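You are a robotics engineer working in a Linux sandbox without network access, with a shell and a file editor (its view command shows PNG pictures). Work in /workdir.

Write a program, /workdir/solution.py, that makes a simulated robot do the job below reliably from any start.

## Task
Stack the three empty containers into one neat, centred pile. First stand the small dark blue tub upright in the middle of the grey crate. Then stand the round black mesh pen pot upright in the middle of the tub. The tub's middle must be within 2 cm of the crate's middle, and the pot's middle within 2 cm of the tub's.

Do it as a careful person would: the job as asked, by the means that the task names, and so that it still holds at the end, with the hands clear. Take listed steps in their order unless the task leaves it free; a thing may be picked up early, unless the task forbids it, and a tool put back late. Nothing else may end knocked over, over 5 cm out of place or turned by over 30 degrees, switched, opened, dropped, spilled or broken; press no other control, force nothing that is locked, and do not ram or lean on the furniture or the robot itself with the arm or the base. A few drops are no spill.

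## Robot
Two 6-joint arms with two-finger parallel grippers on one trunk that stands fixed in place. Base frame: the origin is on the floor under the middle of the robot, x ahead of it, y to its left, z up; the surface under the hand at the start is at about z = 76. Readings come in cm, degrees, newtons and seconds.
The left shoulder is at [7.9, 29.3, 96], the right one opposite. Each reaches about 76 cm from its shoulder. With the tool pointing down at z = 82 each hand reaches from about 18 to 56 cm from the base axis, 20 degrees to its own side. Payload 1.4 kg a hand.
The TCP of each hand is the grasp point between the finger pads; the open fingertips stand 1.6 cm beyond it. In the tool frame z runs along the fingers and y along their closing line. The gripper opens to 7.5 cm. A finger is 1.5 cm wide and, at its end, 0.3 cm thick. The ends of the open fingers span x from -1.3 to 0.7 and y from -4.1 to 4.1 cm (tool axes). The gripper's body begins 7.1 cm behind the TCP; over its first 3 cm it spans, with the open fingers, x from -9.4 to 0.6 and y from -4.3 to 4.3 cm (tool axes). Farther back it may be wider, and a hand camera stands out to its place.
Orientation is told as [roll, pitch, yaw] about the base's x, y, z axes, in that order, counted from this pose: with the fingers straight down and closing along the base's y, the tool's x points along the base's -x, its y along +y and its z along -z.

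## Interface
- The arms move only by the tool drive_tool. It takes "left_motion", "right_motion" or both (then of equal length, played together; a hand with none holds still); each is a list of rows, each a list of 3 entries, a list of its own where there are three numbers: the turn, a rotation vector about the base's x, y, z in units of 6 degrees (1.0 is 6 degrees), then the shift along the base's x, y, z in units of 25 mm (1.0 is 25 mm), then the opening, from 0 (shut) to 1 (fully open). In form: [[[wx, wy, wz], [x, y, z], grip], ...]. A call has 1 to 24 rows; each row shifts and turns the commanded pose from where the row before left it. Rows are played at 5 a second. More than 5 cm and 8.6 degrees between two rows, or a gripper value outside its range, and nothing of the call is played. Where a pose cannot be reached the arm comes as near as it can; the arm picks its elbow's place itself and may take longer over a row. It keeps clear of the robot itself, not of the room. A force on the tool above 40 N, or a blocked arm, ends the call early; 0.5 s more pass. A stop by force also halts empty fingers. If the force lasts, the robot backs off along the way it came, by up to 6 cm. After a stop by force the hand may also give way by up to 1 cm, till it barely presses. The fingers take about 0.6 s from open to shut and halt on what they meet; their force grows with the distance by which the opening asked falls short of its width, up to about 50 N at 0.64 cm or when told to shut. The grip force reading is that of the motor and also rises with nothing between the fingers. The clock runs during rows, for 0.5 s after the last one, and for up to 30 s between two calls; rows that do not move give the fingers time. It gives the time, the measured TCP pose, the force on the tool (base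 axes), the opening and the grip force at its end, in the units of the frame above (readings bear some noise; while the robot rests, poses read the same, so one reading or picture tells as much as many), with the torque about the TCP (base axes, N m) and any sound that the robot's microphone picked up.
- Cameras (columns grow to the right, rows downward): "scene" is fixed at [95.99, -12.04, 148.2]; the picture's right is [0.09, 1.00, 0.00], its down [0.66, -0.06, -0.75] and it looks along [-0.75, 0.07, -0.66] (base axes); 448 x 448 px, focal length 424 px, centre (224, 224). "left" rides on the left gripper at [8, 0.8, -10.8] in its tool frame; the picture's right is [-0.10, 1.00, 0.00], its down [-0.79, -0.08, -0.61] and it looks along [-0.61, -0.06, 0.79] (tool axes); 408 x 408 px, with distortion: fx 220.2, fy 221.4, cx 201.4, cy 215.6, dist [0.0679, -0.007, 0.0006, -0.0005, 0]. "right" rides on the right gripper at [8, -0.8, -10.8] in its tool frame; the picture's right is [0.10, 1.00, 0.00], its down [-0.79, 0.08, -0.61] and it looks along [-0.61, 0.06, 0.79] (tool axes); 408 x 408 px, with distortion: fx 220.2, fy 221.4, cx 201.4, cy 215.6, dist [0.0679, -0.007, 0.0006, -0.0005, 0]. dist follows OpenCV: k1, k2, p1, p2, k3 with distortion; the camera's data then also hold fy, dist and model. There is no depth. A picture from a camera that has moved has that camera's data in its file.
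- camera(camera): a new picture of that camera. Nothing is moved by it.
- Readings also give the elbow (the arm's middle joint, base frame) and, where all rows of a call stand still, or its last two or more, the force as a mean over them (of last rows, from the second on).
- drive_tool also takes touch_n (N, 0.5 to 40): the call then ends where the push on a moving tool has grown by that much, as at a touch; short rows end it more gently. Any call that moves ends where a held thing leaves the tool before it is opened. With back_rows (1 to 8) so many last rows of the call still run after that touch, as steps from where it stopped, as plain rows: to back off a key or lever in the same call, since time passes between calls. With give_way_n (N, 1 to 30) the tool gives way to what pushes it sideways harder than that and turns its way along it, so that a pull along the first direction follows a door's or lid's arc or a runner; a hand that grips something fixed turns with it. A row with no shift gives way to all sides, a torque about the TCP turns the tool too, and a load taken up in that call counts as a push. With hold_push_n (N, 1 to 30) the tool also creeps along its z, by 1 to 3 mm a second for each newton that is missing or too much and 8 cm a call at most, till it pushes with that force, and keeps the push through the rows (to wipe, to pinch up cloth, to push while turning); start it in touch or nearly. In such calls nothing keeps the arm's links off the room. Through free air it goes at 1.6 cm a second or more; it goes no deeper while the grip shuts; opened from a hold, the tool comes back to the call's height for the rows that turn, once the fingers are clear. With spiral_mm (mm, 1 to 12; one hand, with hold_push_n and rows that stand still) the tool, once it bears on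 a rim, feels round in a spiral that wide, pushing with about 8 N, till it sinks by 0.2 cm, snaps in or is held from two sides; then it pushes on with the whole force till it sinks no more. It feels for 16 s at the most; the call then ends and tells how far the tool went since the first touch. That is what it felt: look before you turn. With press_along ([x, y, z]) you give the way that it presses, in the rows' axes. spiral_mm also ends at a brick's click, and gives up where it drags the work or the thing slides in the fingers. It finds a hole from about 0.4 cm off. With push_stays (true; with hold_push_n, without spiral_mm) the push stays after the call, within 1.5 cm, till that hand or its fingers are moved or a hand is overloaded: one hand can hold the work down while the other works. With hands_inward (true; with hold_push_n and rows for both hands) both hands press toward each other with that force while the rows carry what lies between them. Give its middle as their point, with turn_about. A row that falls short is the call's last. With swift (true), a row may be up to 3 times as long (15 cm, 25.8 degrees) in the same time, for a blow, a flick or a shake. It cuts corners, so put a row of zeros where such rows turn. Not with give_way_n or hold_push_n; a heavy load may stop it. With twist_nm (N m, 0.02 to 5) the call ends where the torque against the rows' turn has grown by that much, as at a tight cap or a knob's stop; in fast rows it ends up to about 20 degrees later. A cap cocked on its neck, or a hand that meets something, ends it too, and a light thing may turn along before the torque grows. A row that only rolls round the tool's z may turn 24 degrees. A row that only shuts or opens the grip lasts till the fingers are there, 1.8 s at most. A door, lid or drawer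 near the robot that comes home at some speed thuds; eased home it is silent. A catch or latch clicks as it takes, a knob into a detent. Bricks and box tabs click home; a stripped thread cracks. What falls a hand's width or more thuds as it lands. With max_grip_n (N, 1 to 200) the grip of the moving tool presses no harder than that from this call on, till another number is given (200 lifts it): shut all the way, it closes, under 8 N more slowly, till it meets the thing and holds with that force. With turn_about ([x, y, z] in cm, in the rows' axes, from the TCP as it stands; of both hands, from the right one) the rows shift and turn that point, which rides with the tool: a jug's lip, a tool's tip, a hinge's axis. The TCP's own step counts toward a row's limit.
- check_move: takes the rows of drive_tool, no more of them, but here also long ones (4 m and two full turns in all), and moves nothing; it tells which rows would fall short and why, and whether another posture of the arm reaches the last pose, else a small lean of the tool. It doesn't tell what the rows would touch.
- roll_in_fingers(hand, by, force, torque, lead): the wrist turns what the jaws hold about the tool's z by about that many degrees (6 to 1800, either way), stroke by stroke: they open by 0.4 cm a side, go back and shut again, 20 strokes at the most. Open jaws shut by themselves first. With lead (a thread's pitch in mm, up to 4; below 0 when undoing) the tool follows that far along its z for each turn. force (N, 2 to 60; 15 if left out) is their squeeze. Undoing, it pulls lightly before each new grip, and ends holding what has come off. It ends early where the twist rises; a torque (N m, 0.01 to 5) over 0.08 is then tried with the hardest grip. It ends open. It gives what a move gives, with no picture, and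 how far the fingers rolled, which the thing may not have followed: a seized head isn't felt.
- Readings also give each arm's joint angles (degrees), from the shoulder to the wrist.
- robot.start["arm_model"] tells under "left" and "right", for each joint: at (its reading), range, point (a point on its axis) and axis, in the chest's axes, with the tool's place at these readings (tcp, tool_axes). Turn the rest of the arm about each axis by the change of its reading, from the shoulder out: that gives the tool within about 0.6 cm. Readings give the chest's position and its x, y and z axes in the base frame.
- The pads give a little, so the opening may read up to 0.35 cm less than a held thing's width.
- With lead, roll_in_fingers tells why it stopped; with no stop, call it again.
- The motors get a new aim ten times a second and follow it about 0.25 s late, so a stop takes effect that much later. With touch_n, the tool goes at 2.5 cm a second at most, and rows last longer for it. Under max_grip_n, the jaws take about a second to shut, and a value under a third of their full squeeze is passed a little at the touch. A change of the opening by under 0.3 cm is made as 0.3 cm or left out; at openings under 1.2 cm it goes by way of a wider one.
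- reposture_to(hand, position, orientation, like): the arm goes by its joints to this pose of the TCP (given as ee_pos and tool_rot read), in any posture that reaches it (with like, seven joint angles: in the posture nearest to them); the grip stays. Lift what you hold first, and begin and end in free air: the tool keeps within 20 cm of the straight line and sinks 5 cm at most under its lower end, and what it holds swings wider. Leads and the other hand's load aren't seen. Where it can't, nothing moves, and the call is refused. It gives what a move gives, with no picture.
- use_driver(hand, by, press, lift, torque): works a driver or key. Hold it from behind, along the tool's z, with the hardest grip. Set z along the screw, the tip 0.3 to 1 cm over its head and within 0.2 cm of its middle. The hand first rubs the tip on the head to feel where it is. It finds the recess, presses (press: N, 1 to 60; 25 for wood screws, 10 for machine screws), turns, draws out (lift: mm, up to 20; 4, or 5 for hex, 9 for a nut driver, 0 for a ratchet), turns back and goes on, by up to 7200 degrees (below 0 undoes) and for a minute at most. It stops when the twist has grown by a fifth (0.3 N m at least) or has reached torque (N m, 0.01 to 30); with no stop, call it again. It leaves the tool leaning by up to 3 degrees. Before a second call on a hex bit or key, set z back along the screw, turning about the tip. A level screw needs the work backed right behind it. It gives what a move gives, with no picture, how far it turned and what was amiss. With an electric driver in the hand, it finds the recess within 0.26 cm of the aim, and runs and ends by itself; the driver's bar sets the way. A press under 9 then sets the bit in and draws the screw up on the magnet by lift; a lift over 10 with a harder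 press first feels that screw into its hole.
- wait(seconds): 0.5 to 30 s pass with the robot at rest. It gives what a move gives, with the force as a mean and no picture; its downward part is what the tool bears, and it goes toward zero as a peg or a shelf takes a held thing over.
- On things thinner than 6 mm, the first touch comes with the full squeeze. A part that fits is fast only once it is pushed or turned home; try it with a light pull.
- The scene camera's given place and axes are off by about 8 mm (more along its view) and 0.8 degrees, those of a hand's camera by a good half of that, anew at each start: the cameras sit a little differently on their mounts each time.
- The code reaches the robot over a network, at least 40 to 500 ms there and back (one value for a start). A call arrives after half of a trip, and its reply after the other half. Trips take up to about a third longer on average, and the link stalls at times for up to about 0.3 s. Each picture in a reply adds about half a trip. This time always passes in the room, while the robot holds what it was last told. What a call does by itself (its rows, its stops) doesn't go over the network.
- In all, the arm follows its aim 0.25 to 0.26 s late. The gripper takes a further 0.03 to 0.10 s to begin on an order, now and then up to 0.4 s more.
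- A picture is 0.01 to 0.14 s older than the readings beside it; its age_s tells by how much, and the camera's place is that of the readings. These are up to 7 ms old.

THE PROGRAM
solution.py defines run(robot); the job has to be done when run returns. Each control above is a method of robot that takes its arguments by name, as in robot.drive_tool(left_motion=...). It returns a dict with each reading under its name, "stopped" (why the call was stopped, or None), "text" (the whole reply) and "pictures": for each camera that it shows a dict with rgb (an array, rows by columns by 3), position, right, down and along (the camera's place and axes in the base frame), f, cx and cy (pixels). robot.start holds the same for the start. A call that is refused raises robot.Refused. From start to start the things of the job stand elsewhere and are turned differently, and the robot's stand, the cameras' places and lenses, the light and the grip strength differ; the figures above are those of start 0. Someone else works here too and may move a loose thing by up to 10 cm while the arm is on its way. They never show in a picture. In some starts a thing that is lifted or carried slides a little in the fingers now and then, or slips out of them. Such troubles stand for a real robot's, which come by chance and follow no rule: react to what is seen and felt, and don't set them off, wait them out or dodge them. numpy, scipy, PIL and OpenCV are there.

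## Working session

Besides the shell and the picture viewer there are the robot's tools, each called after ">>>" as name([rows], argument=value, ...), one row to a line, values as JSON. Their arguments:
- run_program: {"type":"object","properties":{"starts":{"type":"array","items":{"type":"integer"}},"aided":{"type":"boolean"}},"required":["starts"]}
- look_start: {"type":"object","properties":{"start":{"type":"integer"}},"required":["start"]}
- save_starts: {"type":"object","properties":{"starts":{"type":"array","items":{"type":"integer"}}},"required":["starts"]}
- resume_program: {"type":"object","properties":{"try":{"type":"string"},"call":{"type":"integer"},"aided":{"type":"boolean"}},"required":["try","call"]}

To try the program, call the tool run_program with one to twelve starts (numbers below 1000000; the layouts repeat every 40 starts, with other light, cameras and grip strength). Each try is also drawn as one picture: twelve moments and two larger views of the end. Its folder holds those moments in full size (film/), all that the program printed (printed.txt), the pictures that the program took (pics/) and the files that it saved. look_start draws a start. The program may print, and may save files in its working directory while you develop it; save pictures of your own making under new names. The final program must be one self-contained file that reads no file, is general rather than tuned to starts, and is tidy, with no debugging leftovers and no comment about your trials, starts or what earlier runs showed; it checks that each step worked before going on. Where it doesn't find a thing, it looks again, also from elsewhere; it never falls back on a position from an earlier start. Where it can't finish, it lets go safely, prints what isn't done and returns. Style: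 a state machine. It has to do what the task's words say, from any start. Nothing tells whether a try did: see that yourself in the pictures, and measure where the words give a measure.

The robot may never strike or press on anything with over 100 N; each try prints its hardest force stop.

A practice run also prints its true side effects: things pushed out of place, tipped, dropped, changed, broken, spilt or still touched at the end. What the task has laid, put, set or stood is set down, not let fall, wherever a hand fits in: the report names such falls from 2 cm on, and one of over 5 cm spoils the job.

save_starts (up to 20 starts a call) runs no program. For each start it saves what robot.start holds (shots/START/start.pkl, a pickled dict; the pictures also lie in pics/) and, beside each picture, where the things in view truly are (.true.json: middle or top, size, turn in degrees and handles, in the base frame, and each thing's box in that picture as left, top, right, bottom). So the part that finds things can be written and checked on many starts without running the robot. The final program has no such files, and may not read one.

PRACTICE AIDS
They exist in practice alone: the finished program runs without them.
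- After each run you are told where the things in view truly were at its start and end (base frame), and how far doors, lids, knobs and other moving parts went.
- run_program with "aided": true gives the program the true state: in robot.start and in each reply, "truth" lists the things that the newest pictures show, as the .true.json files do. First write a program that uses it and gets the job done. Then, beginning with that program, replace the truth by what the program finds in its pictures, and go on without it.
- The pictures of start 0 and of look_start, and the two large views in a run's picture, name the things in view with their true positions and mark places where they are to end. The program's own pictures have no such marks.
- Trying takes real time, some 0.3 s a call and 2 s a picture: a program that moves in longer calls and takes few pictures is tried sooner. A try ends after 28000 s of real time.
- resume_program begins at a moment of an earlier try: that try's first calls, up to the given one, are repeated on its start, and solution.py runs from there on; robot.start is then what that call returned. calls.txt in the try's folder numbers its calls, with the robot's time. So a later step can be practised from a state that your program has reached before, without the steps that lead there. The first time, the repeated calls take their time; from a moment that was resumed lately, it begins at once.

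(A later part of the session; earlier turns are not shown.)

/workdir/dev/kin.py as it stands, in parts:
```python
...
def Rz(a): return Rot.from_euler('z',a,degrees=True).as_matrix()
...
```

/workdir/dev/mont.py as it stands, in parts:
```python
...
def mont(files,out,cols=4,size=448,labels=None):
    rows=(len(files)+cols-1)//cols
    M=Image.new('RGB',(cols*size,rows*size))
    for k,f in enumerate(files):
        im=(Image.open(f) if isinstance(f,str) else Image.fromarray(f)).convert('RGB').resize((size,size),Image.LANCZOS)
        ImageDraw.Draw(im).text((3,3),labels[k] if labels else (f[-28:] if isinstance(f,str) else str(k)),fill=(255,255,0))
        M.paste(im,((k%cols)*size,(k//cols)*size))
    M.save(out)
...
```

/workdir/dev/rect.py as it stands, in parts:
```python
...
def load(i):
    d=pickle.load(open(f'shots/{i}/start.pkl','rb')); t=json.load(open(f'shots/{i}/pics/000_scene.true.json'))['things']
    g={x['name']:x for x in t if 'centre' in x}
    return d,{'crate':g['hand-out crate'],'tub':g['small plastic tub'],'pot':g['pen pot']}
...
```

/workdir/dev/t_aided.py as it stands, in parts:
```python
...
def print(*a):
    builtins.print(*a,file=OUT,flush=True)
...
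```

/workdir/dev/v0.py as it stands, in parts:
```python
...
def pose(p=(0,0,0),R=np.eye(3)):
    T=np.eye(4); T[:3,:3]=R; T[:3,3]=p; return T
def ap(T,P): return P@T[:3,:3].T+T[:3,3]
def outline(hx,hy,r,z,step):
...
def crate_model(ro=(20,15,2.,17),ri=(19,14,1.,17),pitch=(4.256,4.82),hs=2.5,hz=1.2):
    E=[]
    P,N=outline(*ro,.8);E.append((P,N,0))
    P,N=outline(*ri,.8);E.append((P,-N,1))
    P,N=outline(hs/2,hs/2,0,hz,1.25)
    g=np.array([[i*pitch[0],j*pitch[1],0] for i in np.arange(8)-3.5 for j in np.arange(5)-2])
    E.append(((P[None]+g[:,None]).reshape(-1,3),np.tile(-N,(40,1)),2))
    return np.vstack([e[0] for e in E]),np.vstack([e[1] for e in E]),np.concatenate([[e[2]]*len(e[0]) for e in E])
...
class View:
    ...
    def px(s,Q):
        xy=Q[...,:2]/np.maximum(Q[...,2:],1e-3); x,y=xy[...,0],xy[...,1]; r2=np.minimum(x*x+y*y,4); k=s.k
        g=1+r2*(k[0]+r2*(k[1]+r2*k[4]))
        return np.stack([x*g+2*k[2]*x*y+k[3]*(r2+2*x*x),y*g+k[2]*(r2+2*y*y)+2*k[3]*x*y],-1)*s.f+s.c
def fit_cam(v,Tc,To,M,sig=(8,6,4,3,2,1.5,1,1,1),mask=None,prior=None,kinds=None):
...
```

```bash
cd /workdir && cat dev/v0.py dev/rect.py dev/mont.py dev/summ.py; ls shots/0 shots/0/pics; cat shots/0/pics/*scene*.true.json | head -80
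```

```text
"""first vision core, for measuring"""
import numpy as np, cv2, pickle, json, sys
from scipy.spatial.transform import Rotation as Rot
sys.path.insert(0,'dev')
from kin import rot,Rz,handpts
def pose(p=(0,0,0),R=np.eye(3)):
    T=np.eye(4); T[:3,:3]=R; T[:3,3]=p; return T
def ap(T,P): return P@T[:3,:3].T+T[:3,3]
def outline(hx,hy,r,z,step):
    P=[];N=[]
    for k,(a,b) in enumerate([(hx,hy),(hy,hx)]*2):
        R=Rz(90*k); n=int(round(2*(b-r)/step))
        for s in (np.arange(n)+.5)/max(n,1): P.append(R@[a,(2*s-1)*(b-r),z]); N.append(R@[1,0,0])
        n=int(round(np.pi/2*r/step))
        for s in (np.arange(n)+.5)/max(n,1)*np.pi/2:
            d=np.array([np.cos(s),np.sin(s),0]); P.append(R@(np.array([a-r,b-r,z])+r*d)); N.append(R@d)
    return np.array(P),np.array(N)
def crate_model(ro=(20,15,2.,17),ri=(19,14,1.,17),pitch=(4.256,4.82),hs=2.5,hz=1.2):
    E=[]
    P,N=outline(*ro,.8);E.append((P,N,0))
    P,N=outline(*ri,.8);E.append((P,-N,1))
    P,N=outline(hs/2,hs/2,0,hz,1.25)
    g=np.array([[i*pitch[0],j*pitch[1],0] for i in np.arange(8)-3.5 for j in np.arange(5)-2])
    E.append(((P[None]+g[:,None]).reshape(-1,3),np.tile(-N,(40,1)),2))
    return np.vstack([e[0] for e in E]),np.vstack([e[1] for e in E]),np.concatenate([[e[2]]*len(e[0]) for e in E])
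def sd(P,hx,hy,r):
    q=abs(P[...,:2])-[hx-r,hy-r]
    return np.linalg.norm(np.maximum(q,0),axis=-1)+np.minimum(q.max(-1),0)-r
class View:
    def __init__(s,pic):
        s.rgb=pic['rgb']; f=cv2.GaussianBlur(s.rgb.astype('f4'),(0,0),.6)+10
        s.F=np.dstack([np.log(f.mean(2)),np.log(f[...,2]/f[...,0])])
        s.T=pose(pic['position'],Rot.from_matrix(np.array([pic['right'],pic['down'],pic['along']]).T).as_matrix())
        s.f=np.array([pic['f'],pic.get('fy',pic['f'])]); s.c=np.array([pic['cx'],pic['cy']])-.5; s.k=pic.get('dist',np.zeros(5))
    def px(s,Q):
        xy=Q[...,:2]/np.maximum(Q[...,2:],1e-3); x,y=xy[...,0],xy[...,1]; r2=np.minimum(x*x+y*y,4); k=s.k
        g=1+r2*(k[0]+r2*(k[1]+r2*k[4]))
        return np.stack([x*g+2*k[2]*x*y+k[3]*(r2+2*x*x),y*g+k[2]*(r2+2*y*y)+2*k[3]*x*y],-1)*s.f+s.c
def fit_cam(v,Tc,To,M,sig=(8,6,4,3,2,1.5,1,1,1),mask=None,prior=None,kinds=None):
    P,N,K=M; W=ap(To,P); Tn=np.cross(N,[0,0,1])@To[:3,:3].T; Nw=N@To[:3,:3].T
    for sg in np.repeat(sig,3):
        Ti=np.linalg.inv(Tc); Q=ap(Ti,W); uv=v.px(Q)
        t=v.px(ap(Ti,W+.01*Tn))-uv; t/=np.linalg.norm(t,axis=1,keepdims=True)+1e-9
        n=np.c_[-t[:,1],t[:,0]]; n*=np.sign(((v.px(ap(Ti,W+.01*Nw))-uv)*n).sum(1))[:,None]
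        C=ap(np.linalg.inv(To),Tc[:3,3]); lam=np.clip((17-P[:,2])/(C[2]-P[:,2]),0,1)
        ok=(sd(P+lam[:,None]*(C-P),19,14,1)<-.2)|(P[:,2]>16)
        ok&=(Q[:,2]>2)&(uv>3).all(1)&(uv<v.rgb.shape[0]-4).all(1)
        if sg>3.5: ok&=K<2
        if mask is not None:
            ii=np.clip(uv,0,407).astype(int); ok&=~mask[ii[:,1],ii[:,0]]
        S=np.arange(-int(3*sg)-2,int(3*sg)+2.1,1.)
        g=uv[ok,None]+S[None,:,None]*n[ok,None]
        pr=sum(cv2.remap(v.F,(g+a*t[ok,None]).astype('f4'),None,cv2.INTER_LINEAR,borderMode=cv2.BORDER_REPLICATE) for a in(-1.2,0,1.2))/3
        d=pr[:,:-2]-pr[:,2:]; r=d[...,0]+d[...,1]*(K[ok]!=1)[:,None]; S=S[1:-1]
        r=np.maximum(r,0); pk=np.zeros_like(r); m=(r[:,1:-1]>=r[:,:-2])&(r[:,1:-1]>r[:,2:])
        pk[:,1:-1]=m*r[:,1:-1]**2/(r[:,1:-1]**2+.15**2)
        off=np.zeros_like(r); off[:,1:-1]=np.clip(.5*(r[:,2:]-r[:,:-2])/np.maximum(2*r[:,1:-1]-r[:,2:]-r[:,:-2],1e-6),-.5,.5)
        s=S+off; p=pk*np.exp(-.5*(s/sg)**2); w=p.sum(1)/(p.sum(1)+.15); e=(p*s).sum(1)/(p.sum(1)+1e-9)
        G=np.stack([((v.px(Q[ok]+.01*a)-uv[ok])*n[ok]).sum(1)/.01 for a in np.eye(3)],1)
        J=-np.c_[G,np.cross(Q[ok],G)]
        H=(J.T*w)@J/sg**2+np.diag([1,1,1,300,300,300])*3; x=np.linalg.solve(H,J.T@(w*e)/sg**2)
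        Tc=Tc@pose(x[:3],Rot.from_rotvec(x[3:]).as_matrix())
    return Tc,p.max(1).mean(),ok,uv,e,w,n
def finger_mask():
    m=np.zeros((408,408),'u1')
    cv2.fillPoly(m,[np.array([(145,170),(165,190),(165,310),(245,290),(245,170),(285,165),(408,260),(408,408),(0,408),(0,290)])],1); return m>0
def draw(v,uv,ok,w,k=2):
    im=cv2.resize(v.rgb,None,fx=k,fy=k,interpolation=cv2.INTER_CUBIC)
    for a,b in zip(uv[ok],w): cv2.circle(im,tuple(((a+.5)*k*4-2).astype(int)),5,(0,255,0) if b>.5 else (255,0,0),-1,cv2.LINE_AA,2)
    return im
def best_cam(v,To,M,mask,pivot):
    best=None
    for rx in(-4,0,4):
        for ry in(-4,0,4):
            for rz in(-3,3):
                D=pose(pivot)@pose(R=Rot.from_rotvec([rx,ry,rz],degrees=True).as_matrix())@pose(-np.array(pivot))
                try: r=fit_cam(v,D@v.T,To,M,mask=mask,sig=(8,5,3,2,1.2))
                except Exception as ex: continue
                if best is None or r[1]*r[2].sum()**.3>best[1]*best[2].sum()**.3: best=r
    return fit_cam(v,best[0],To,M,mask=mask,sig=(1.5,1,1))
if __name__=='__main__':
    from rect import load; from mont import mont
    M=crate_model(); ims=[]; np.set_printoptions(precision=1,suppress=True,floatmode='fixed',linewidth=200)
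    for i in range(0,16):
        d,t=load(i); To=pose([*t['crate']['centre'][:2],76],Rz(t['crate']['yaw']))
        v=View(d['pictures']['scene']); Tc,sc,ok,uv,e,w,n=fit_cam(v,v.T,To,M)
        D=np.linalg.inv(v.T)@Tc
        s=f'{i} scene {sc:.2f} {D[:3,3]} {Rot.from_matrix(D[:3,:3]).as_rotvec(degrees=True)} bias {np.array([np.average(e[M[2][ok]==k],weights=w[M[2][ok]==k]) for k in range(3)])}'
        if i<4: ims.append(draw(v,uv,ok,w))
        h='right'; v=View(d['pictures'][h]); Th=pose(d[h+'_ee_pos'],rot(d[h+'_tool_rot']))
        Tc,sc,ok,uv,e,w,n=best_cam(v,To,M,finger_mask(),Th[:3,3]); Tt=Tc@np.linalg.inv(v.T)@Th
        print(s,f'| {h} {sc:.2f} n{ok.sum()} dp {Tt[:3,3]-Th[:3,3]} rot {Rot.from_matrix(Tt[:3,:3]@Th[:3,:3].T).as_rotvec(degrees=True)}',v.f,v.c)
        if i<4: ims.append(draw(v,uv,ok,w))
    mont(ims,'pics/m3.png',4,480)
import pickle,json,numpy as np,cv2,sys
sys.path.insert(0,'dev')
from mont import mont
def load(i):
    d=pickle.load(open(f'shots/{i}/start.pkl','rb')); t=json.load(open(f'shots/{i}/pics/000_scene.true.json'))['things']
    g={x['name']:x for x in t if 'centre' in x}
    return d,{'crate':g['hand-out crate'],'tub':g['small plastic tub'],'pot':g['pen pot']}
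def rect(p,c,z,half,n=640):
    s=np.linspace(-half,half,n); Y,X=np.meshgrid(s,s)
    P=np.stack([X+c[0],Y+c[1],X*0+z],-1)-p['position']
    x,y,w=P@p['right'],P@p['down'],P@p['along']
    im=cv2.remap(p['rgb'],(p['f']*x/w+p['cx']-.5).astype('f4'),(p['f']*y/w+p['cy']-.5).astype('f4'),cv2.INTER_CUBIC)
    for k in range(-int(half),int(half)+1):
        u=int((k+half)/2/half*(n-1)); L=14 if k%5==0 else 6
        cv2.line(im,(u,n//2-L),(u,n//2+L),(255,0,0),1); cv2.line(im,(n//2-L,u),(n//2+L,u),(255,0,0),1)
    return im
if __name__=='__main__':
    d,t=load(8); p=d['pictures']['scene']
    mont([rect(p,t['crate']['centre'],93,23),rect(p,t['crate']['centre'],77.2,23),rect(p,t['tub']['centre'],85.1,13),rect(p,t['tub']['centre'],76.3,13)],'pics/m3.png',2,640)
import sys,numpy as np
from PIL import Image, ImageDraw
def mont(files,out,cols=4,size=448,labels=None):
    rows=(len(files)+cols-1)//cols
    M=Image.new('RGB',(cols*size,rows*size))
    for k,f in enumerate(files):
        im=(Image.open(f) if isinstance(f,str) else Image.fromarray(f)).convert('RGB').resize((size,size),Image.LANCZOS)
        ImageDraw.Draw(im).text((3,3),labels[k] if labels else (f[-28:] if isinstance(f,str) else str(k)),fill=(255,255,0))
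        M.paste(im,((k%cols)*size,(k//cols)*size))
    M.save(out)
if __name__=='__main__':
    mont(sys.argv[4:],sys.argv[1],int(sys.argv[2]),int(sys.argv[3]))
import pickle,json,sys,glob,numpy as np
from PIL import Image
ids=sorted(int(p.split('/')[-1]) for p in glob.glob('shots/*'))
for i in ids:
    d=pickle.load(open(f'shots/{i}/start.pkl','rb'))
    t=json.load(open(f'shots/{i}/pics/000_scene.true.json'))['things']
    s=f'{i:3d} '
    for th in t:
        if 'centre' in th and 'size' in th and 'pack' != th['name'][-4:]: s+=f"{th['name'][-6:]} {th['centre']} {th['size']} y{th['yaw']} | "
    print(s)
    p=d['pictures']['scene']
    print('      L',d['left_ee_pos'],'R',d['right_ee_pos'],'cam',p['position'],p['f'],p['rgb'].shape, d['chest position'])
shots/0:
pics
start.pkl

shots/0/pics:
000_left.json
000_left.png
000_left.true.json
000_right.json
000_right.png
000_right.true.json
000_scene.json
000_scene.png
000_scene.true.json
{"time_s": 0.0, "things": [{"name": "small plastic tub", "centre": [39.0, 24.0, 80.5], "size": [21.5, 12.7, 9.1], "yaw": 0.0, "tilt": 0, "foot_top_z": [76.0, 85.1], "box": [330, 224, 422, 326]}, {"name": "crate", "top": [42.0, -7.0, 77.2], "size": [36.2, 26.2], "yaw": -90.0}, {"name": "pen pot", "centre": [33.0, -37.0, 80.9], "size": [8.0, 8.0, 9.8], "yaw": -90.0, "tilt": 0, "foot_top_z": [76.0, 85.8], "box": [55, 242, 105, 301]}, {"name": "small plastic tub", "top": [39.0, 24.0, 76.3], "size": [18.8, 10.0], "yaw": 0.0}, {"name": "hand-out crate", "centre": [42.0, -7.0, 84.5], "size": [40.0, 30.0, 17.0], "yaw": -90.0, "tilt": 0, "foot_top_z": [76.0, 93.0], "handles": [[42.0, 12.5, 91.5], [42.0, -26.5, 91.5]], "box": [107, 197, 355, 380]}, {"name": "packing card", "centre": [45.0, -46.0, 76.0], "size": [12.7, 7.6, 0.0], "yaw": -86.0, "tilt":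 0, "foot_top_z": [76.0, 76.0], "box": [0, 317, 66, 357]}]}
```

```bash
cd /workdir && cat > dev/data.py <<'EOF'
import pickle,glob,numpy as np
NM={'hand-out crate':'crate','small plastic tub':'tub','pen pot':'pot'}
def looks(folder):
    """yield (tag, cam, pic, truth dict, last readings)"""
    log=pickle.load(open(folder+'/log.pkl','rb')); last=log[0][2]; out=[]
    for name,k,o in log:
        if 'left_ee_pos' in o: last=o
        if name=='camera':
            tr={NM[t['name']]:t for t in o.get('truth',[]) if 'centre' in t and t['name'] in NM}
            out.append((k['tag'],k['camera'],o['pictures'][k['camera']],tr,last))
    return log[0][2],out
RUNS=sorted(glob.glob('runs/00[45]_*'))
EOF
python -c "
import sys; sys.path.insert(0,'dev')
from data import *; from mont import mont
s,L=looks('runs/005_start9')
L=[l for l in L if l[1]!='scene' or l[0] in('start',)]
mont([l[2]['rgb'] for l in L],'pics/m.png',5,400,[l[0]+' '+l[1] for l in L]); print(len(L))
print({k:(v if k!='rgb' else v.shape) for k,v in L[3][2].items()})
"
```

```text
28
{'position': array([37.56, 46.26, 97.57]), 'right': array([ 0.0864,  0.9952, -0.0453]), 'down': array([ 0.5378, -0.0084,  0.8431]), 'along': array([ 0.8386, -0.0972, -0.5359]), 'f': 220.2, 'cx': 201.4, 'cy': 215.6, 'fy': 221.4, 'dist': array([ 0.0679, -0.007 ,  0.0006, -0.0005,  0.    ]), 'model': 'radial', 'age_s': 0.043, 'rgb': (408, 408, 3)}
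```

View /workdir/pics/m.png

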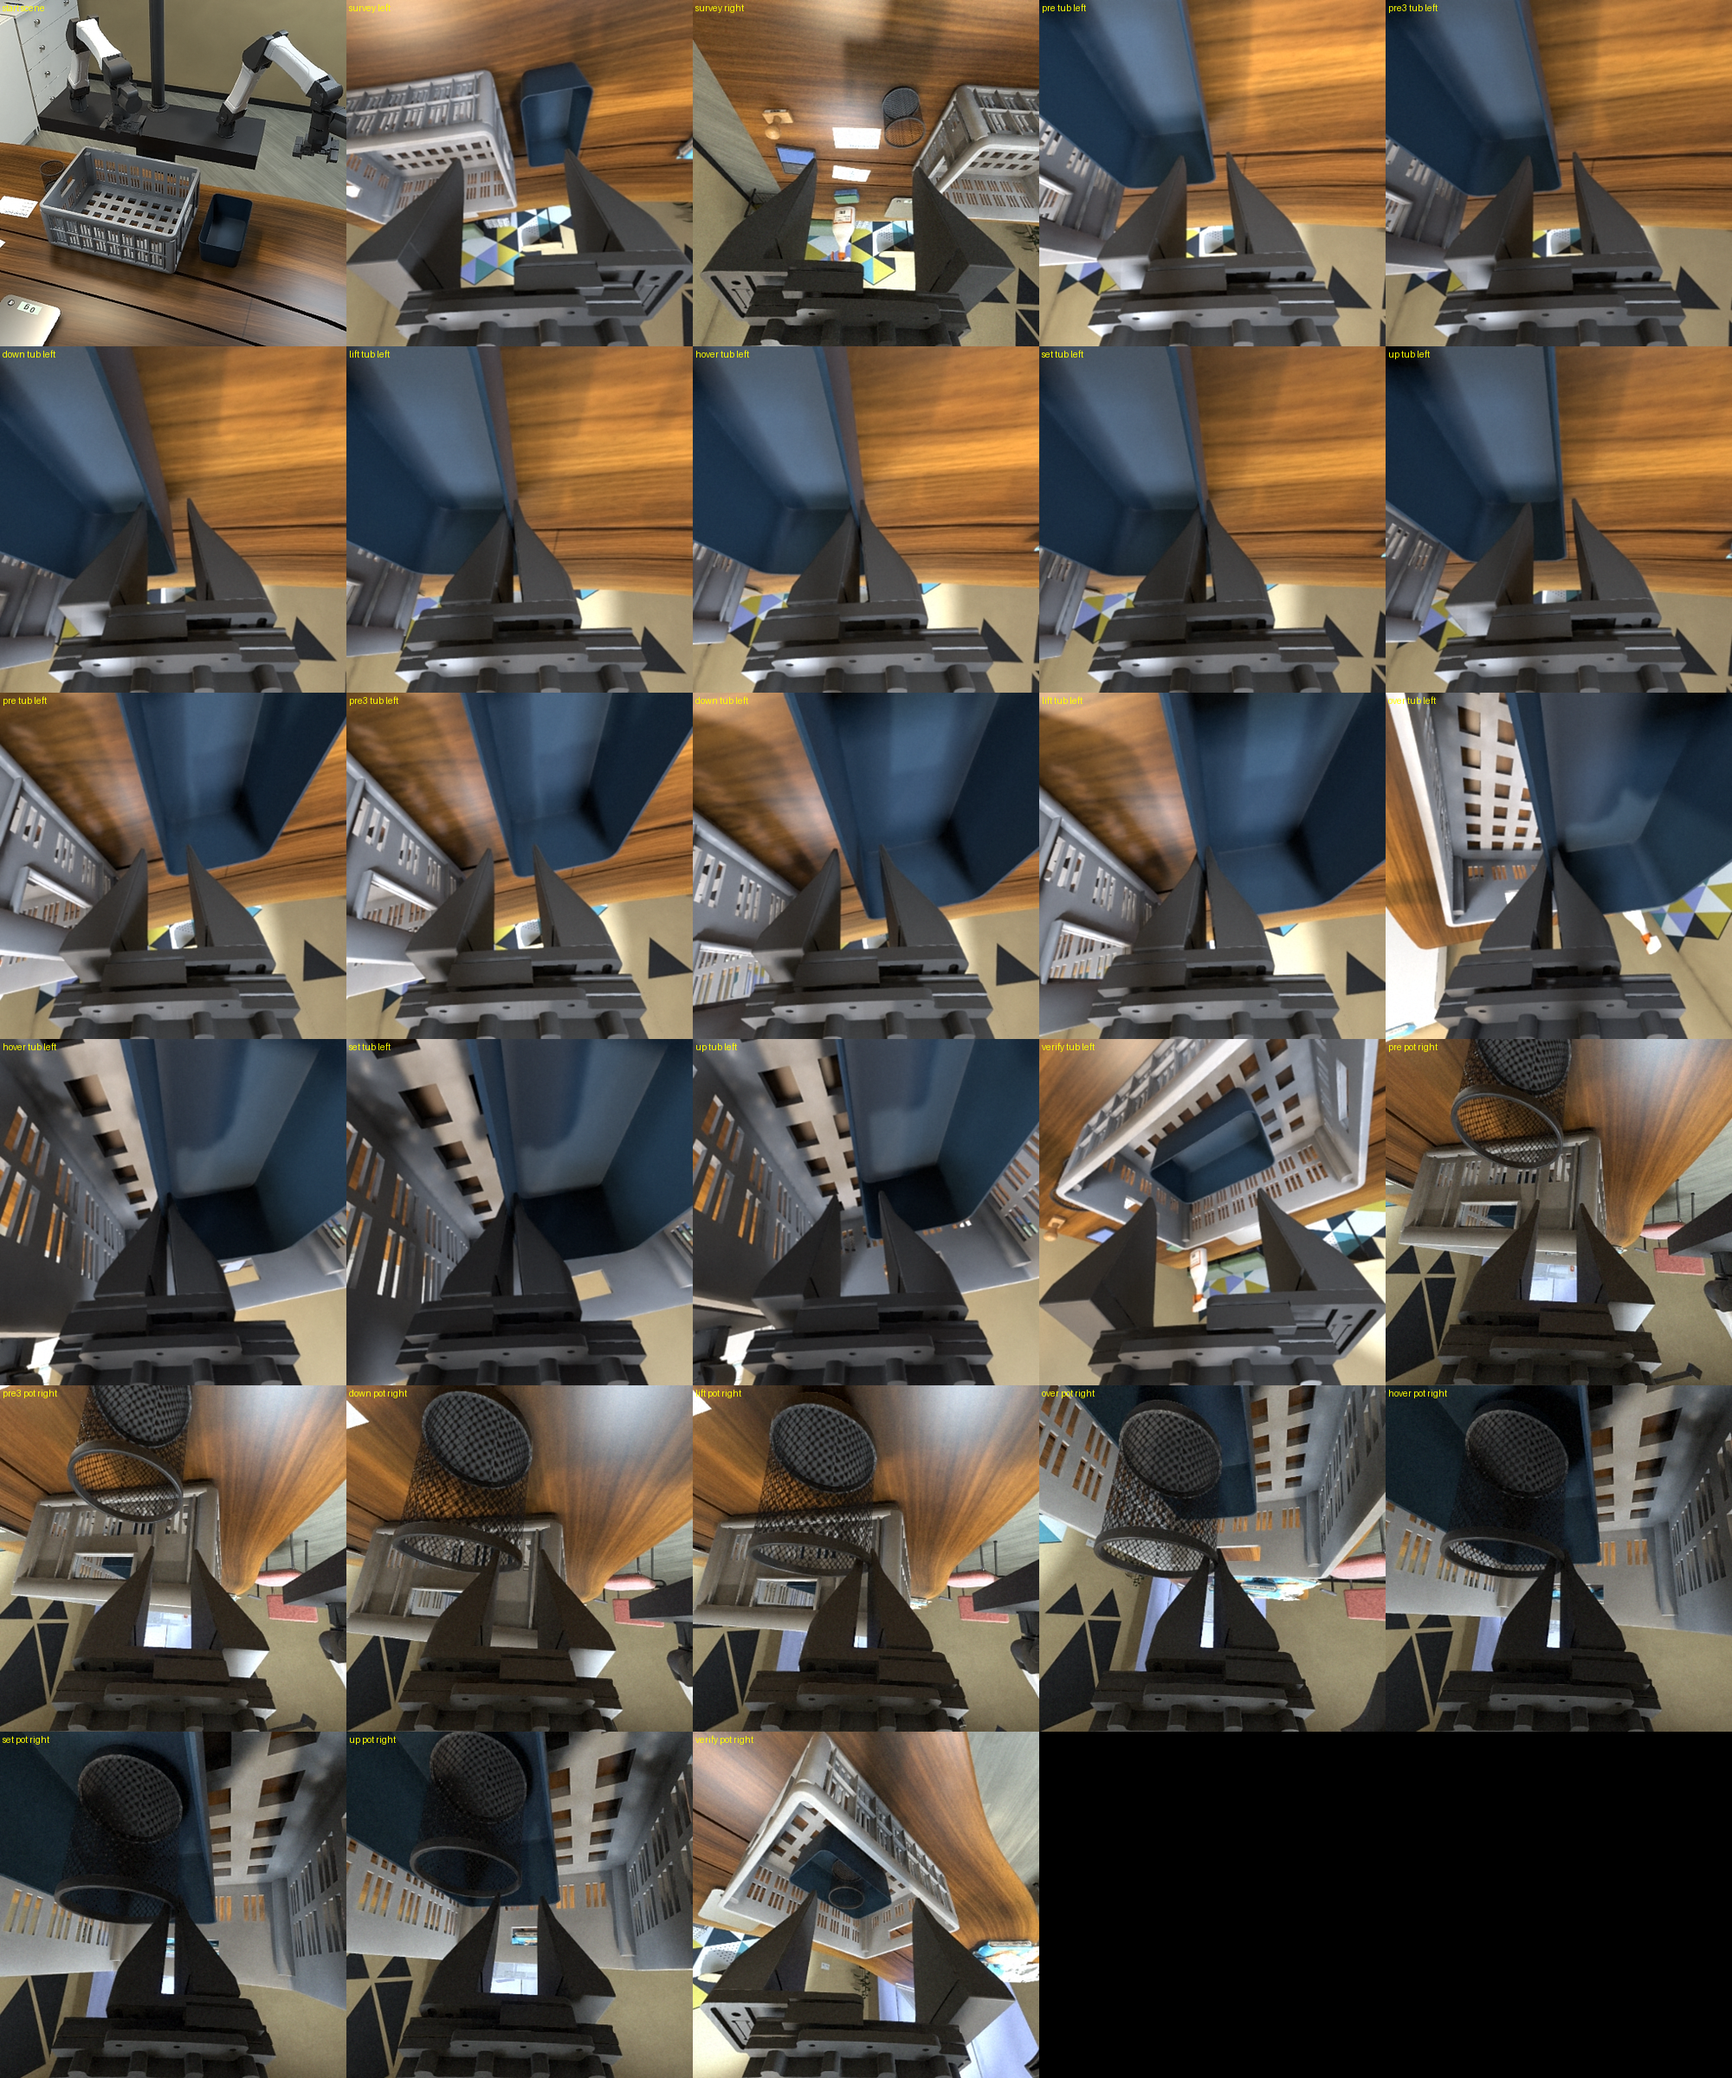

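```bash
cd /workdir && python -c "
import sys; sys.path.insert(0,'dev')
from mont import mont
mont([f'shots/{i}/pics/000_scene.png' for i in range(40)],'pics/m.png',8,240,[str(i) for i in range(40)])
"
```

```text
(no output)
```

View /workdir/pics/m.png

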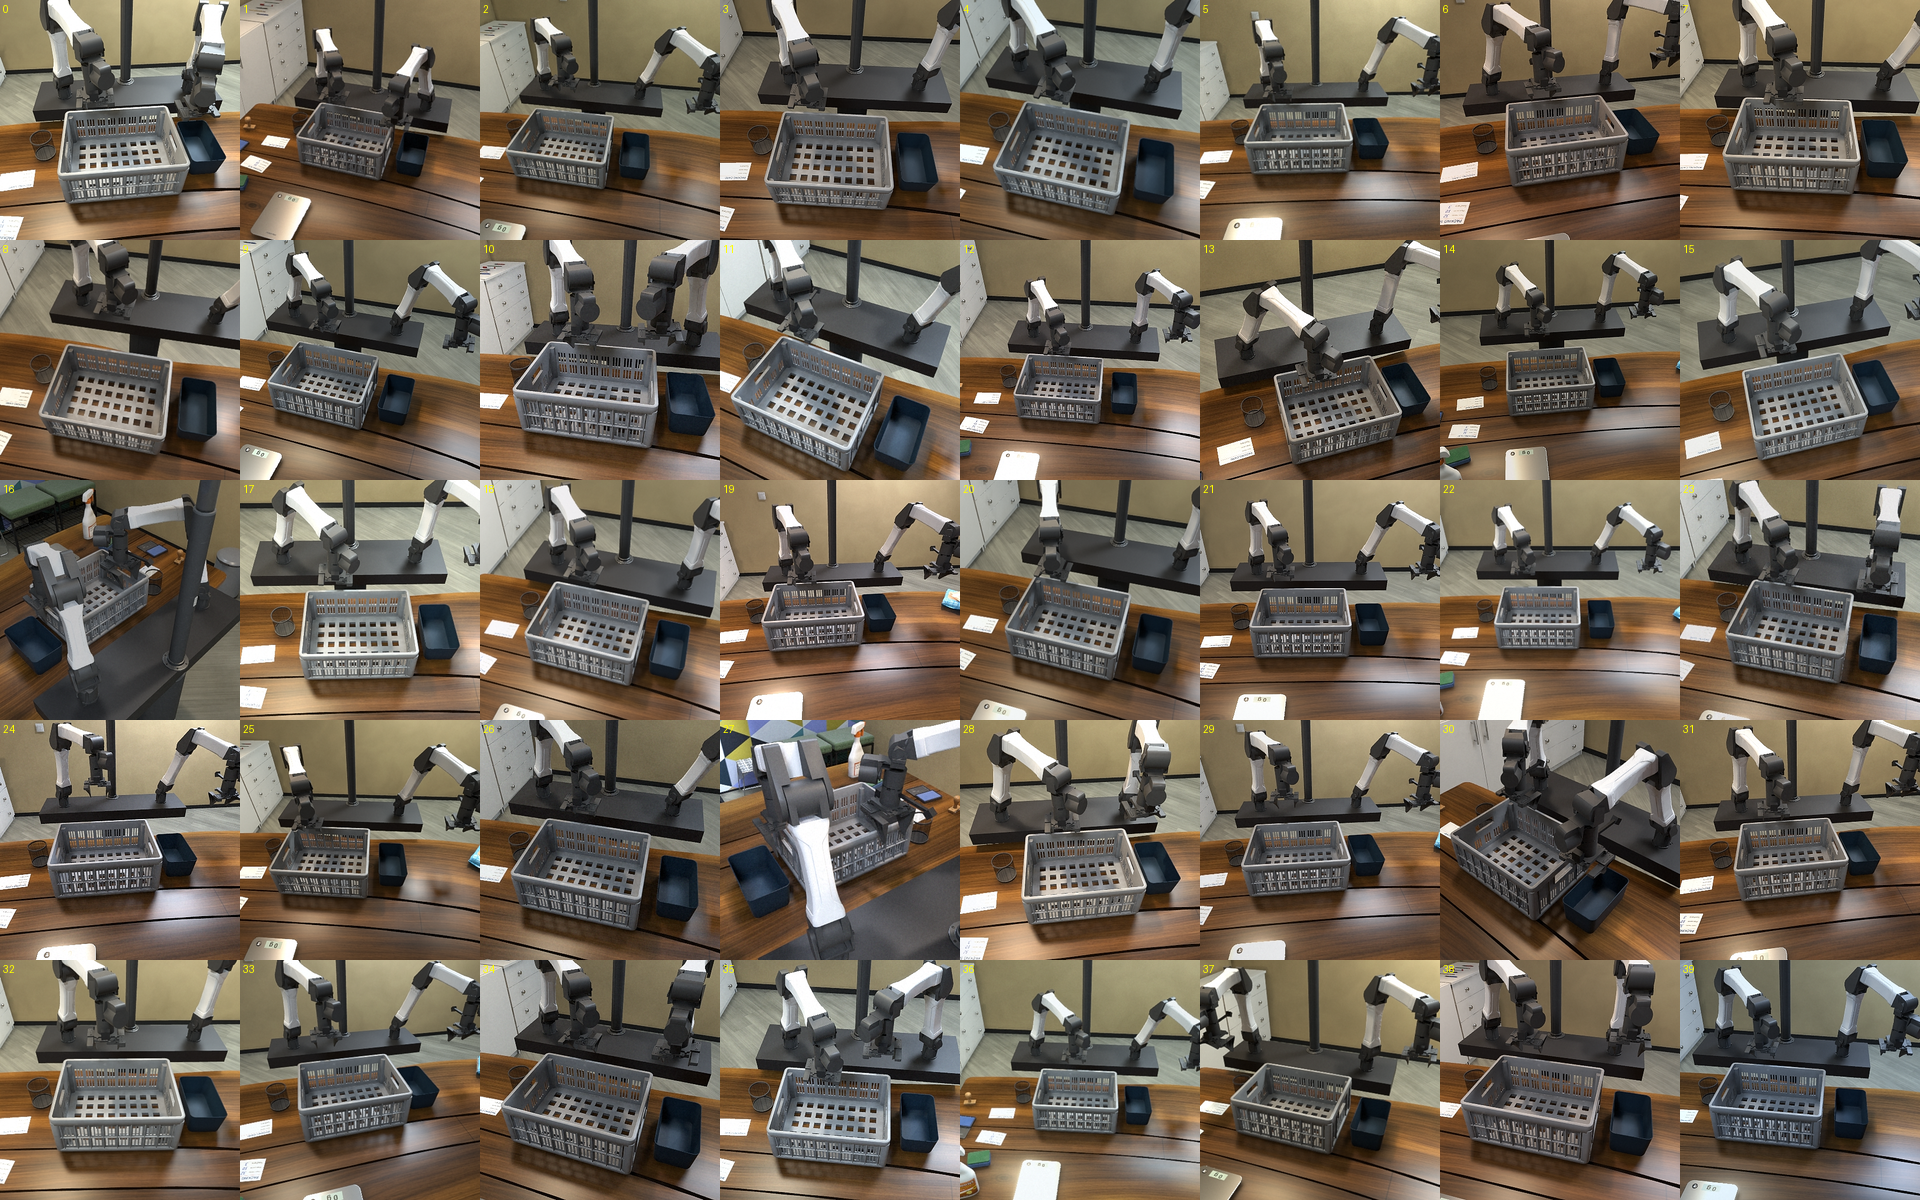

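>>> save_starts(starts=[40,41,42,43,44,45,46,47,48,49,50,51,52,53,54,55,56,57,58,59])

```text
shots/40: start.pkl, pics/000_scene.true.json, pics/000_right.true.json, pics/000_left.true.json
shots/41: start.pkl, pics/000_scene.true.json, pics/000_right.true.json, pics/000_left.true.json
shots/42: start.pkl, pics/000_scene.true.json, pics/000_right.true.json, pics/000_left.true.json
shots/43: start.pkl, pics/000_scene.true.json, pics/000_right.true.json, pics/000_left.true.json
shots/44: start.pkl, pics/000_scene.true.json, pics/000_right.true.json, pics/000_left.true.json
shots/45: start.pkl, pics/000_scene.true.json, pics/000_right.true.json, pics/000_left.true.json
shots/46: start.pkl, pics/000_scene.true.json, pics/000_right.true.json, pics/000_left.true.json
shots/47: start.pkl, pics/000_scene.true.json, pics/000_right.true.json, pics/000_left.true.json
shots/48: start.pkl, pics/000_scene.true.json, pics/000_right.true.json, pics/000_left.true.json
shots/49: start.pkl, pics/000_scene.true.json, pics/000_right.true.json, pics/000_left.true.json
start 50: the simulator could not run this start; take another
shots/51: start.pkl, pics/000_scene.true.json, pics/000_right.true.json, pics/000_left.true.json
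shots/52: start.pkl, pics/000_scene.true.json, pics/000_right.true.json, pics/000_left.true.json
shots/53: start.pkl, pics/000_scene.true.json, pics/000_right.true.json, pics/000_left.true.json
shots/54: start.pkl, pics/000_scene.true.json, pics/000_right.true.json, pics/000_left.true.json
shots/55: start.pkl, pics/000_scene.true.json, pics/000_right.true.json, pics/000_left.true.json
shots/56: start.pkl, pics/000_scene.true.json, pics/000_right.true.json, pics/000_left.true.json
shots/57: start.pkl, pics/000_scene.true.json, pics/000_right.true.json, pics/000_left.true.json
shots/58: start.pkl, pics/000_scene.true.json, pics/000_right.true.json, pics/000_left.true.json
shots/59: start.pkl, pics/000_scene.true.json, pics/000_right.true.json, pics/000_left.true.json
```

>>> save_starts(starts=[60,61,62,63,64,65,66,67,68,69,70,71,72,73,74,75,76,77,78,79])

```text
shots/60: start.pkl, pics/000_scene.true.json, pics/000_right.true.json, pics/000_left.true.json
shots/61: start.pkl, pics/000_scene.true.json, pics/000_right.true.json, pics/000_left.true.json
shots/62: start.pkl, pics/000_scene.true.json, pics/000_right.true.json, pics/000_left.true.json
start 63: the simulator could not run this start; take another
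shots/64: start.pkl, pics/000_scene.true.json, pics/000_right.true.json, pics/000_left.true.json
shots/65: start.pkl, pics/000_scene.true.json, pics/000_right.true.json, pics/000_left.true.json
shots/66: start.pkl, pics/000_scene.true.json, pics/000_right.true.json, pics/000_left.true.json
shots/67: start.pkl, pics/000_scene.true.json, pics/000_right.true.json, pics/000_left.true.json
shots/68: start.pkl, pics/000_scene.true.json, pics/000_right.true.json, pics/000_left.true.json
shots/69: start.pkl, pics/000_scene.true.json, pics/000_right.true.json, pics/000_left.true.json
shots/70: start.pkl, pics/000_scene.true.json, pics/000_right.true.json, pics/000_left.true.json
shots/71: start.pkl, pics/000_scene.true.json, pics/000_right.true.json, pics/000_left.true.json
shots/72: start.pkl, pics/000_scene.true.json, pics/000_right.true.json, pics/000_left.true.json
shots/73: start.pkl, pics/000_scene.true.json, pics/000_right.true.json, pics/000_left.true.json
shots/74: start.pkl, pics/000_scene.true.json, pics/000_right.true.json, pics/000_left.true.json
shots/75: start.pkl, pics/000_scene.true.json, pics/000_right.true.json, pics/000_left.true.json
shots/76: start.pkl, pics/000_scene.true.json, pics/000_right.true.json, pics/000_left.true.json
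shots/77: start.pkl, pics/000_scene.true.json, pics/000_right.true.json, pics/000_left.true.json
shots/78: start.pkl, pics/000_scene.true.json, pics/000_right.true.json, pics/000_left.true.json
shots/79: start.pkl, pics/000_scene.true.json, pics/000_right.true.json, pics/000_left.true.json
```

```bash
cd /workdir && python -c "
import sys,os; sys.path.insert(0,'dev')
from mont import mont
ids=[i for i in range(40,80) if os.path.exists(f'shots/{i}/start.pkl')]
mont([f'shots/{i}/pics/000_scene.png' for i in ids],'pics/m.png',8,200,[str(i) for i in ids])
from data import *
import cv2
s,L=looks('runs/005_start19')
g=lambda t,c:[l for l in L if l[0]==t and l[1]==c][-1][2]['rgb']
gam=lambda im:(255*(im/255.)**.55).astype('u1')
mont([gam(g('survey','left')),gam(g('pre3 pot','right')),gam(g('down pot','right')),gam(g('lift pot','right'))],'pics/m2.png',2,816)
"
```

```text
(no output)
```

View /workdir/pics/m.png

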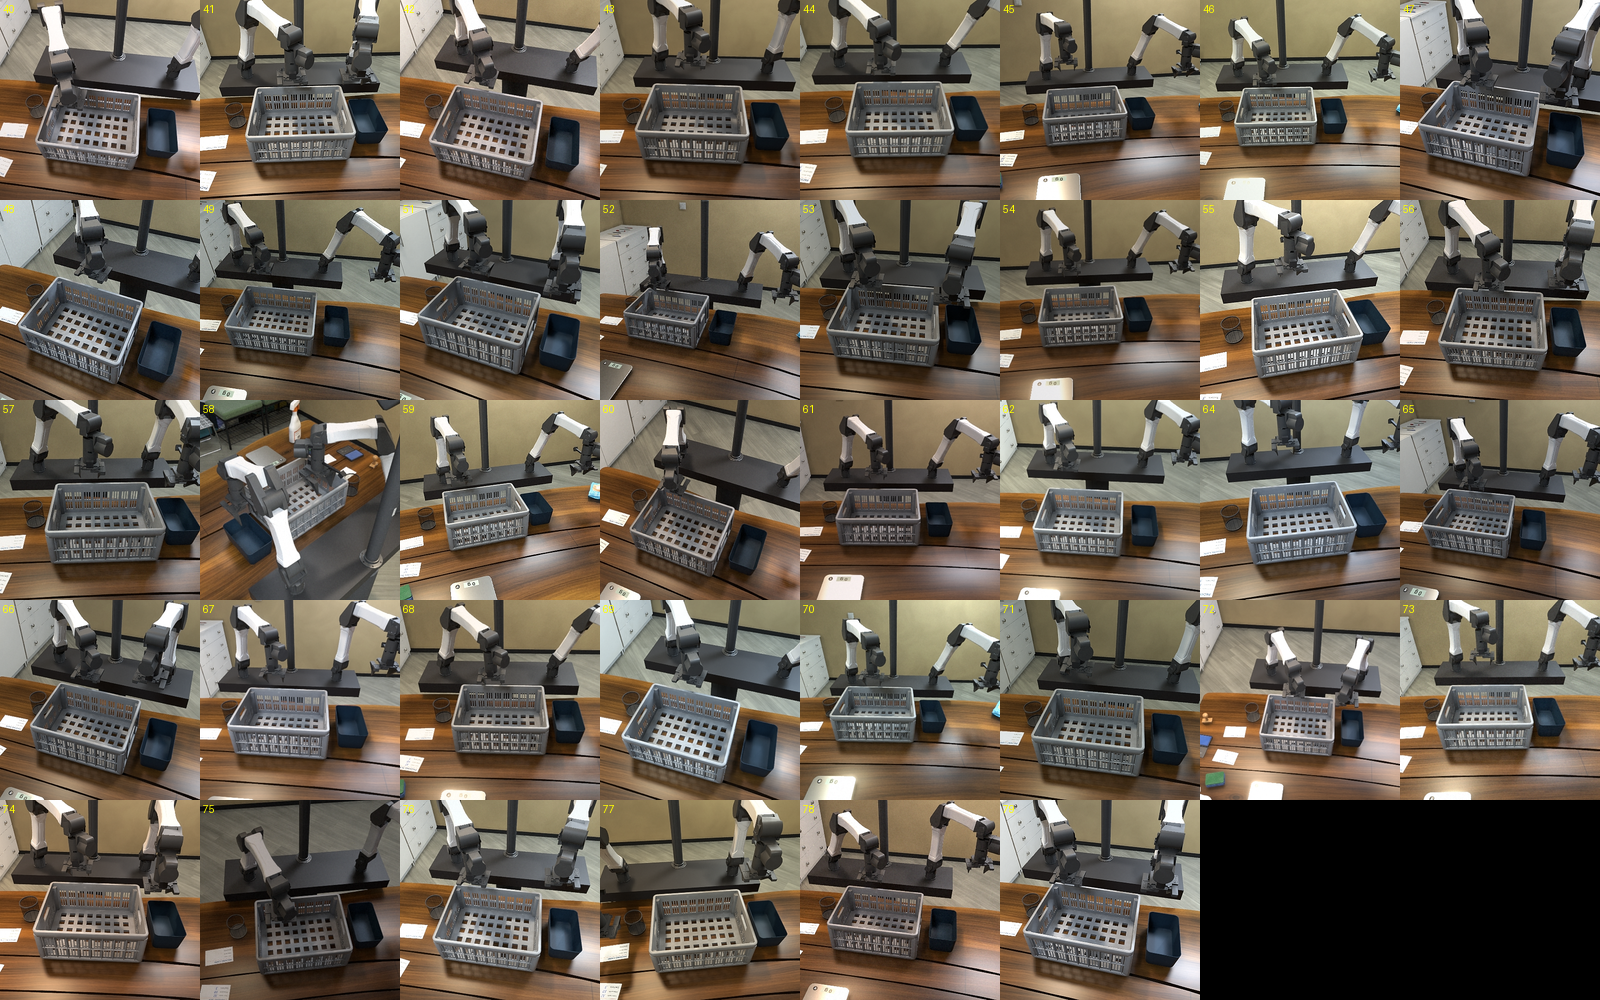

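View /workdir/pics/m2.png

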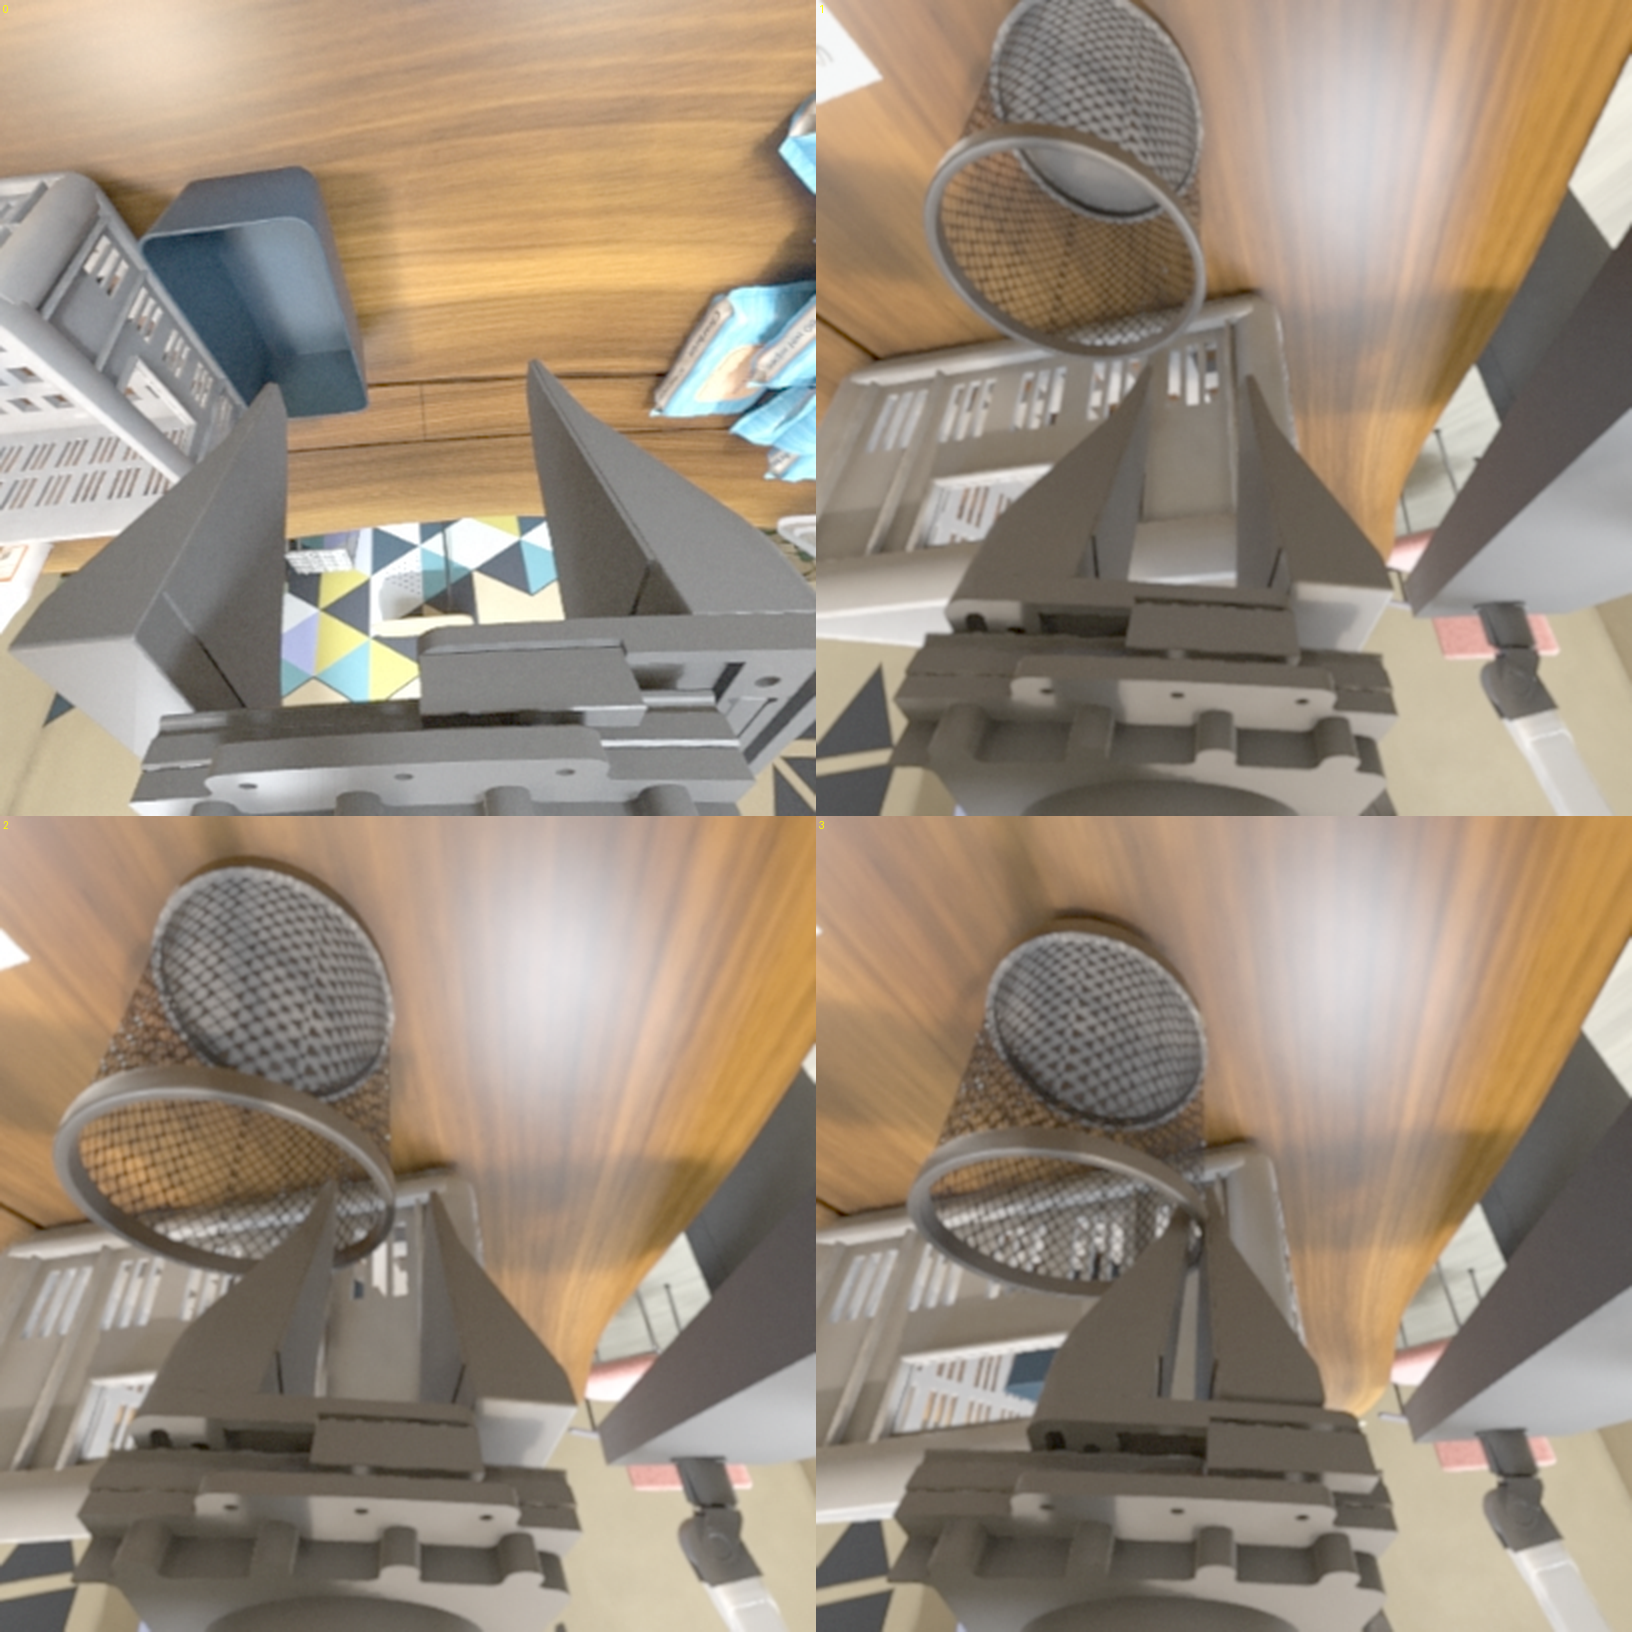

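```bash
cd /workdir && cat > dev/col.py <<'EOF'
import sys,os; sys.path.insert(0,'dev')
from v0 import *; from rect import load
np.set_printoptions(precision=2,suppress=True,floatmode='fixed',linewidth=200)
M=crate_model(); R=[]
for i in range(80):
    if not os.path.exists(f'shots/{i}/start.pkl') or i in(16,27,58,30): continue
    d,t=load(i); To=pose([*t['crate']['centre'][:2],76],Rz(t['crate']['yaw']))
    v=View(d['pictures']['scene']); Tc,*_=fit_cam(v,v.T,To,M,sig=(8,5,3,2,1))
    def samp(P):
        uv=v.px(ap(np.linalg.inv(Tc),P)).astype('f4'); return cv2.remap(v.F,uv[None],None,cv2.INTER_LINEAR,borderMode=cv2.BORDER_REPLICATE)[0]
    rim=samp(ap(To,outline(19.5,14.5,1.5,17,1)[0]))
    g=np.array([[x,y,9.1] for x in np.linspace(-9,9,12) for y in np.linspace(-4,5,8)])
    tub=samp(ap(pose([*t['tub']['centre'][:2],76],Rz(t['tub']['yaw'])),g))
    tab=samp(np.array([[t['crate']['centre'][0]+x,t['crate']['centre'][1]+y,76] for x in(20,24,28) for y in range(-30,30,3)]))
    h=[np.median(View(d['pictures'][s]).F[350:400,120:290].reshape(-1,2),0) for s in('left','right')]
    R.append(np.r_[np.median(rim,0),np.percentile(tub[:,0],[10,90]),np.percentile(tub[:,1],[10,50,90]),np.median(tab[:,0]),np.percentile(tab[:,1],[10,50,90]),h[0],h[1]])
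R=np.array(R); print('rimL rimK tubL10 90 tubK10 50 90 tabL tabK10 50 90 handL K L K')
for q in(0,10,50,90,100): print(np.percentile(R,q,axis=0))
EOF
python dev/col.py
```

```text
rimL rimK tubL10 90 tubK10 50 90 tabL tabK10 50 90 handL K L K
[ 4.83 -0.16  2.57  3.67  0.17  0.26  0.37  4.00 -0.98 -0.78 -0.55  4.02 -0.14  4.04 -0.16]
[ 5.17 -0.09  3.12  3.99  0.26  0.42  0.64  4.42 -0.87 -0.67 -0.46  4.22 -0.07  4.13 -0.06]
[ 5.29 -0.02  3.41  4.33  0.35  0.54  0.73  4.58 -0.77 -0.57 -0.33  4.38  0.02  4.28  0.02]
[ 5.42  0.03  3.65  4.60  0.44  0.61  0.82  4.78 -0.71 -0.45 -0.09  4.59  0.11  4.47  0.08]
[ 5.50  0.12  3.77  4.79  0.56  0.77  0.92  4.91 -0.58 -0.30  0.05  4.73  0.15  4.60  0.11]
```

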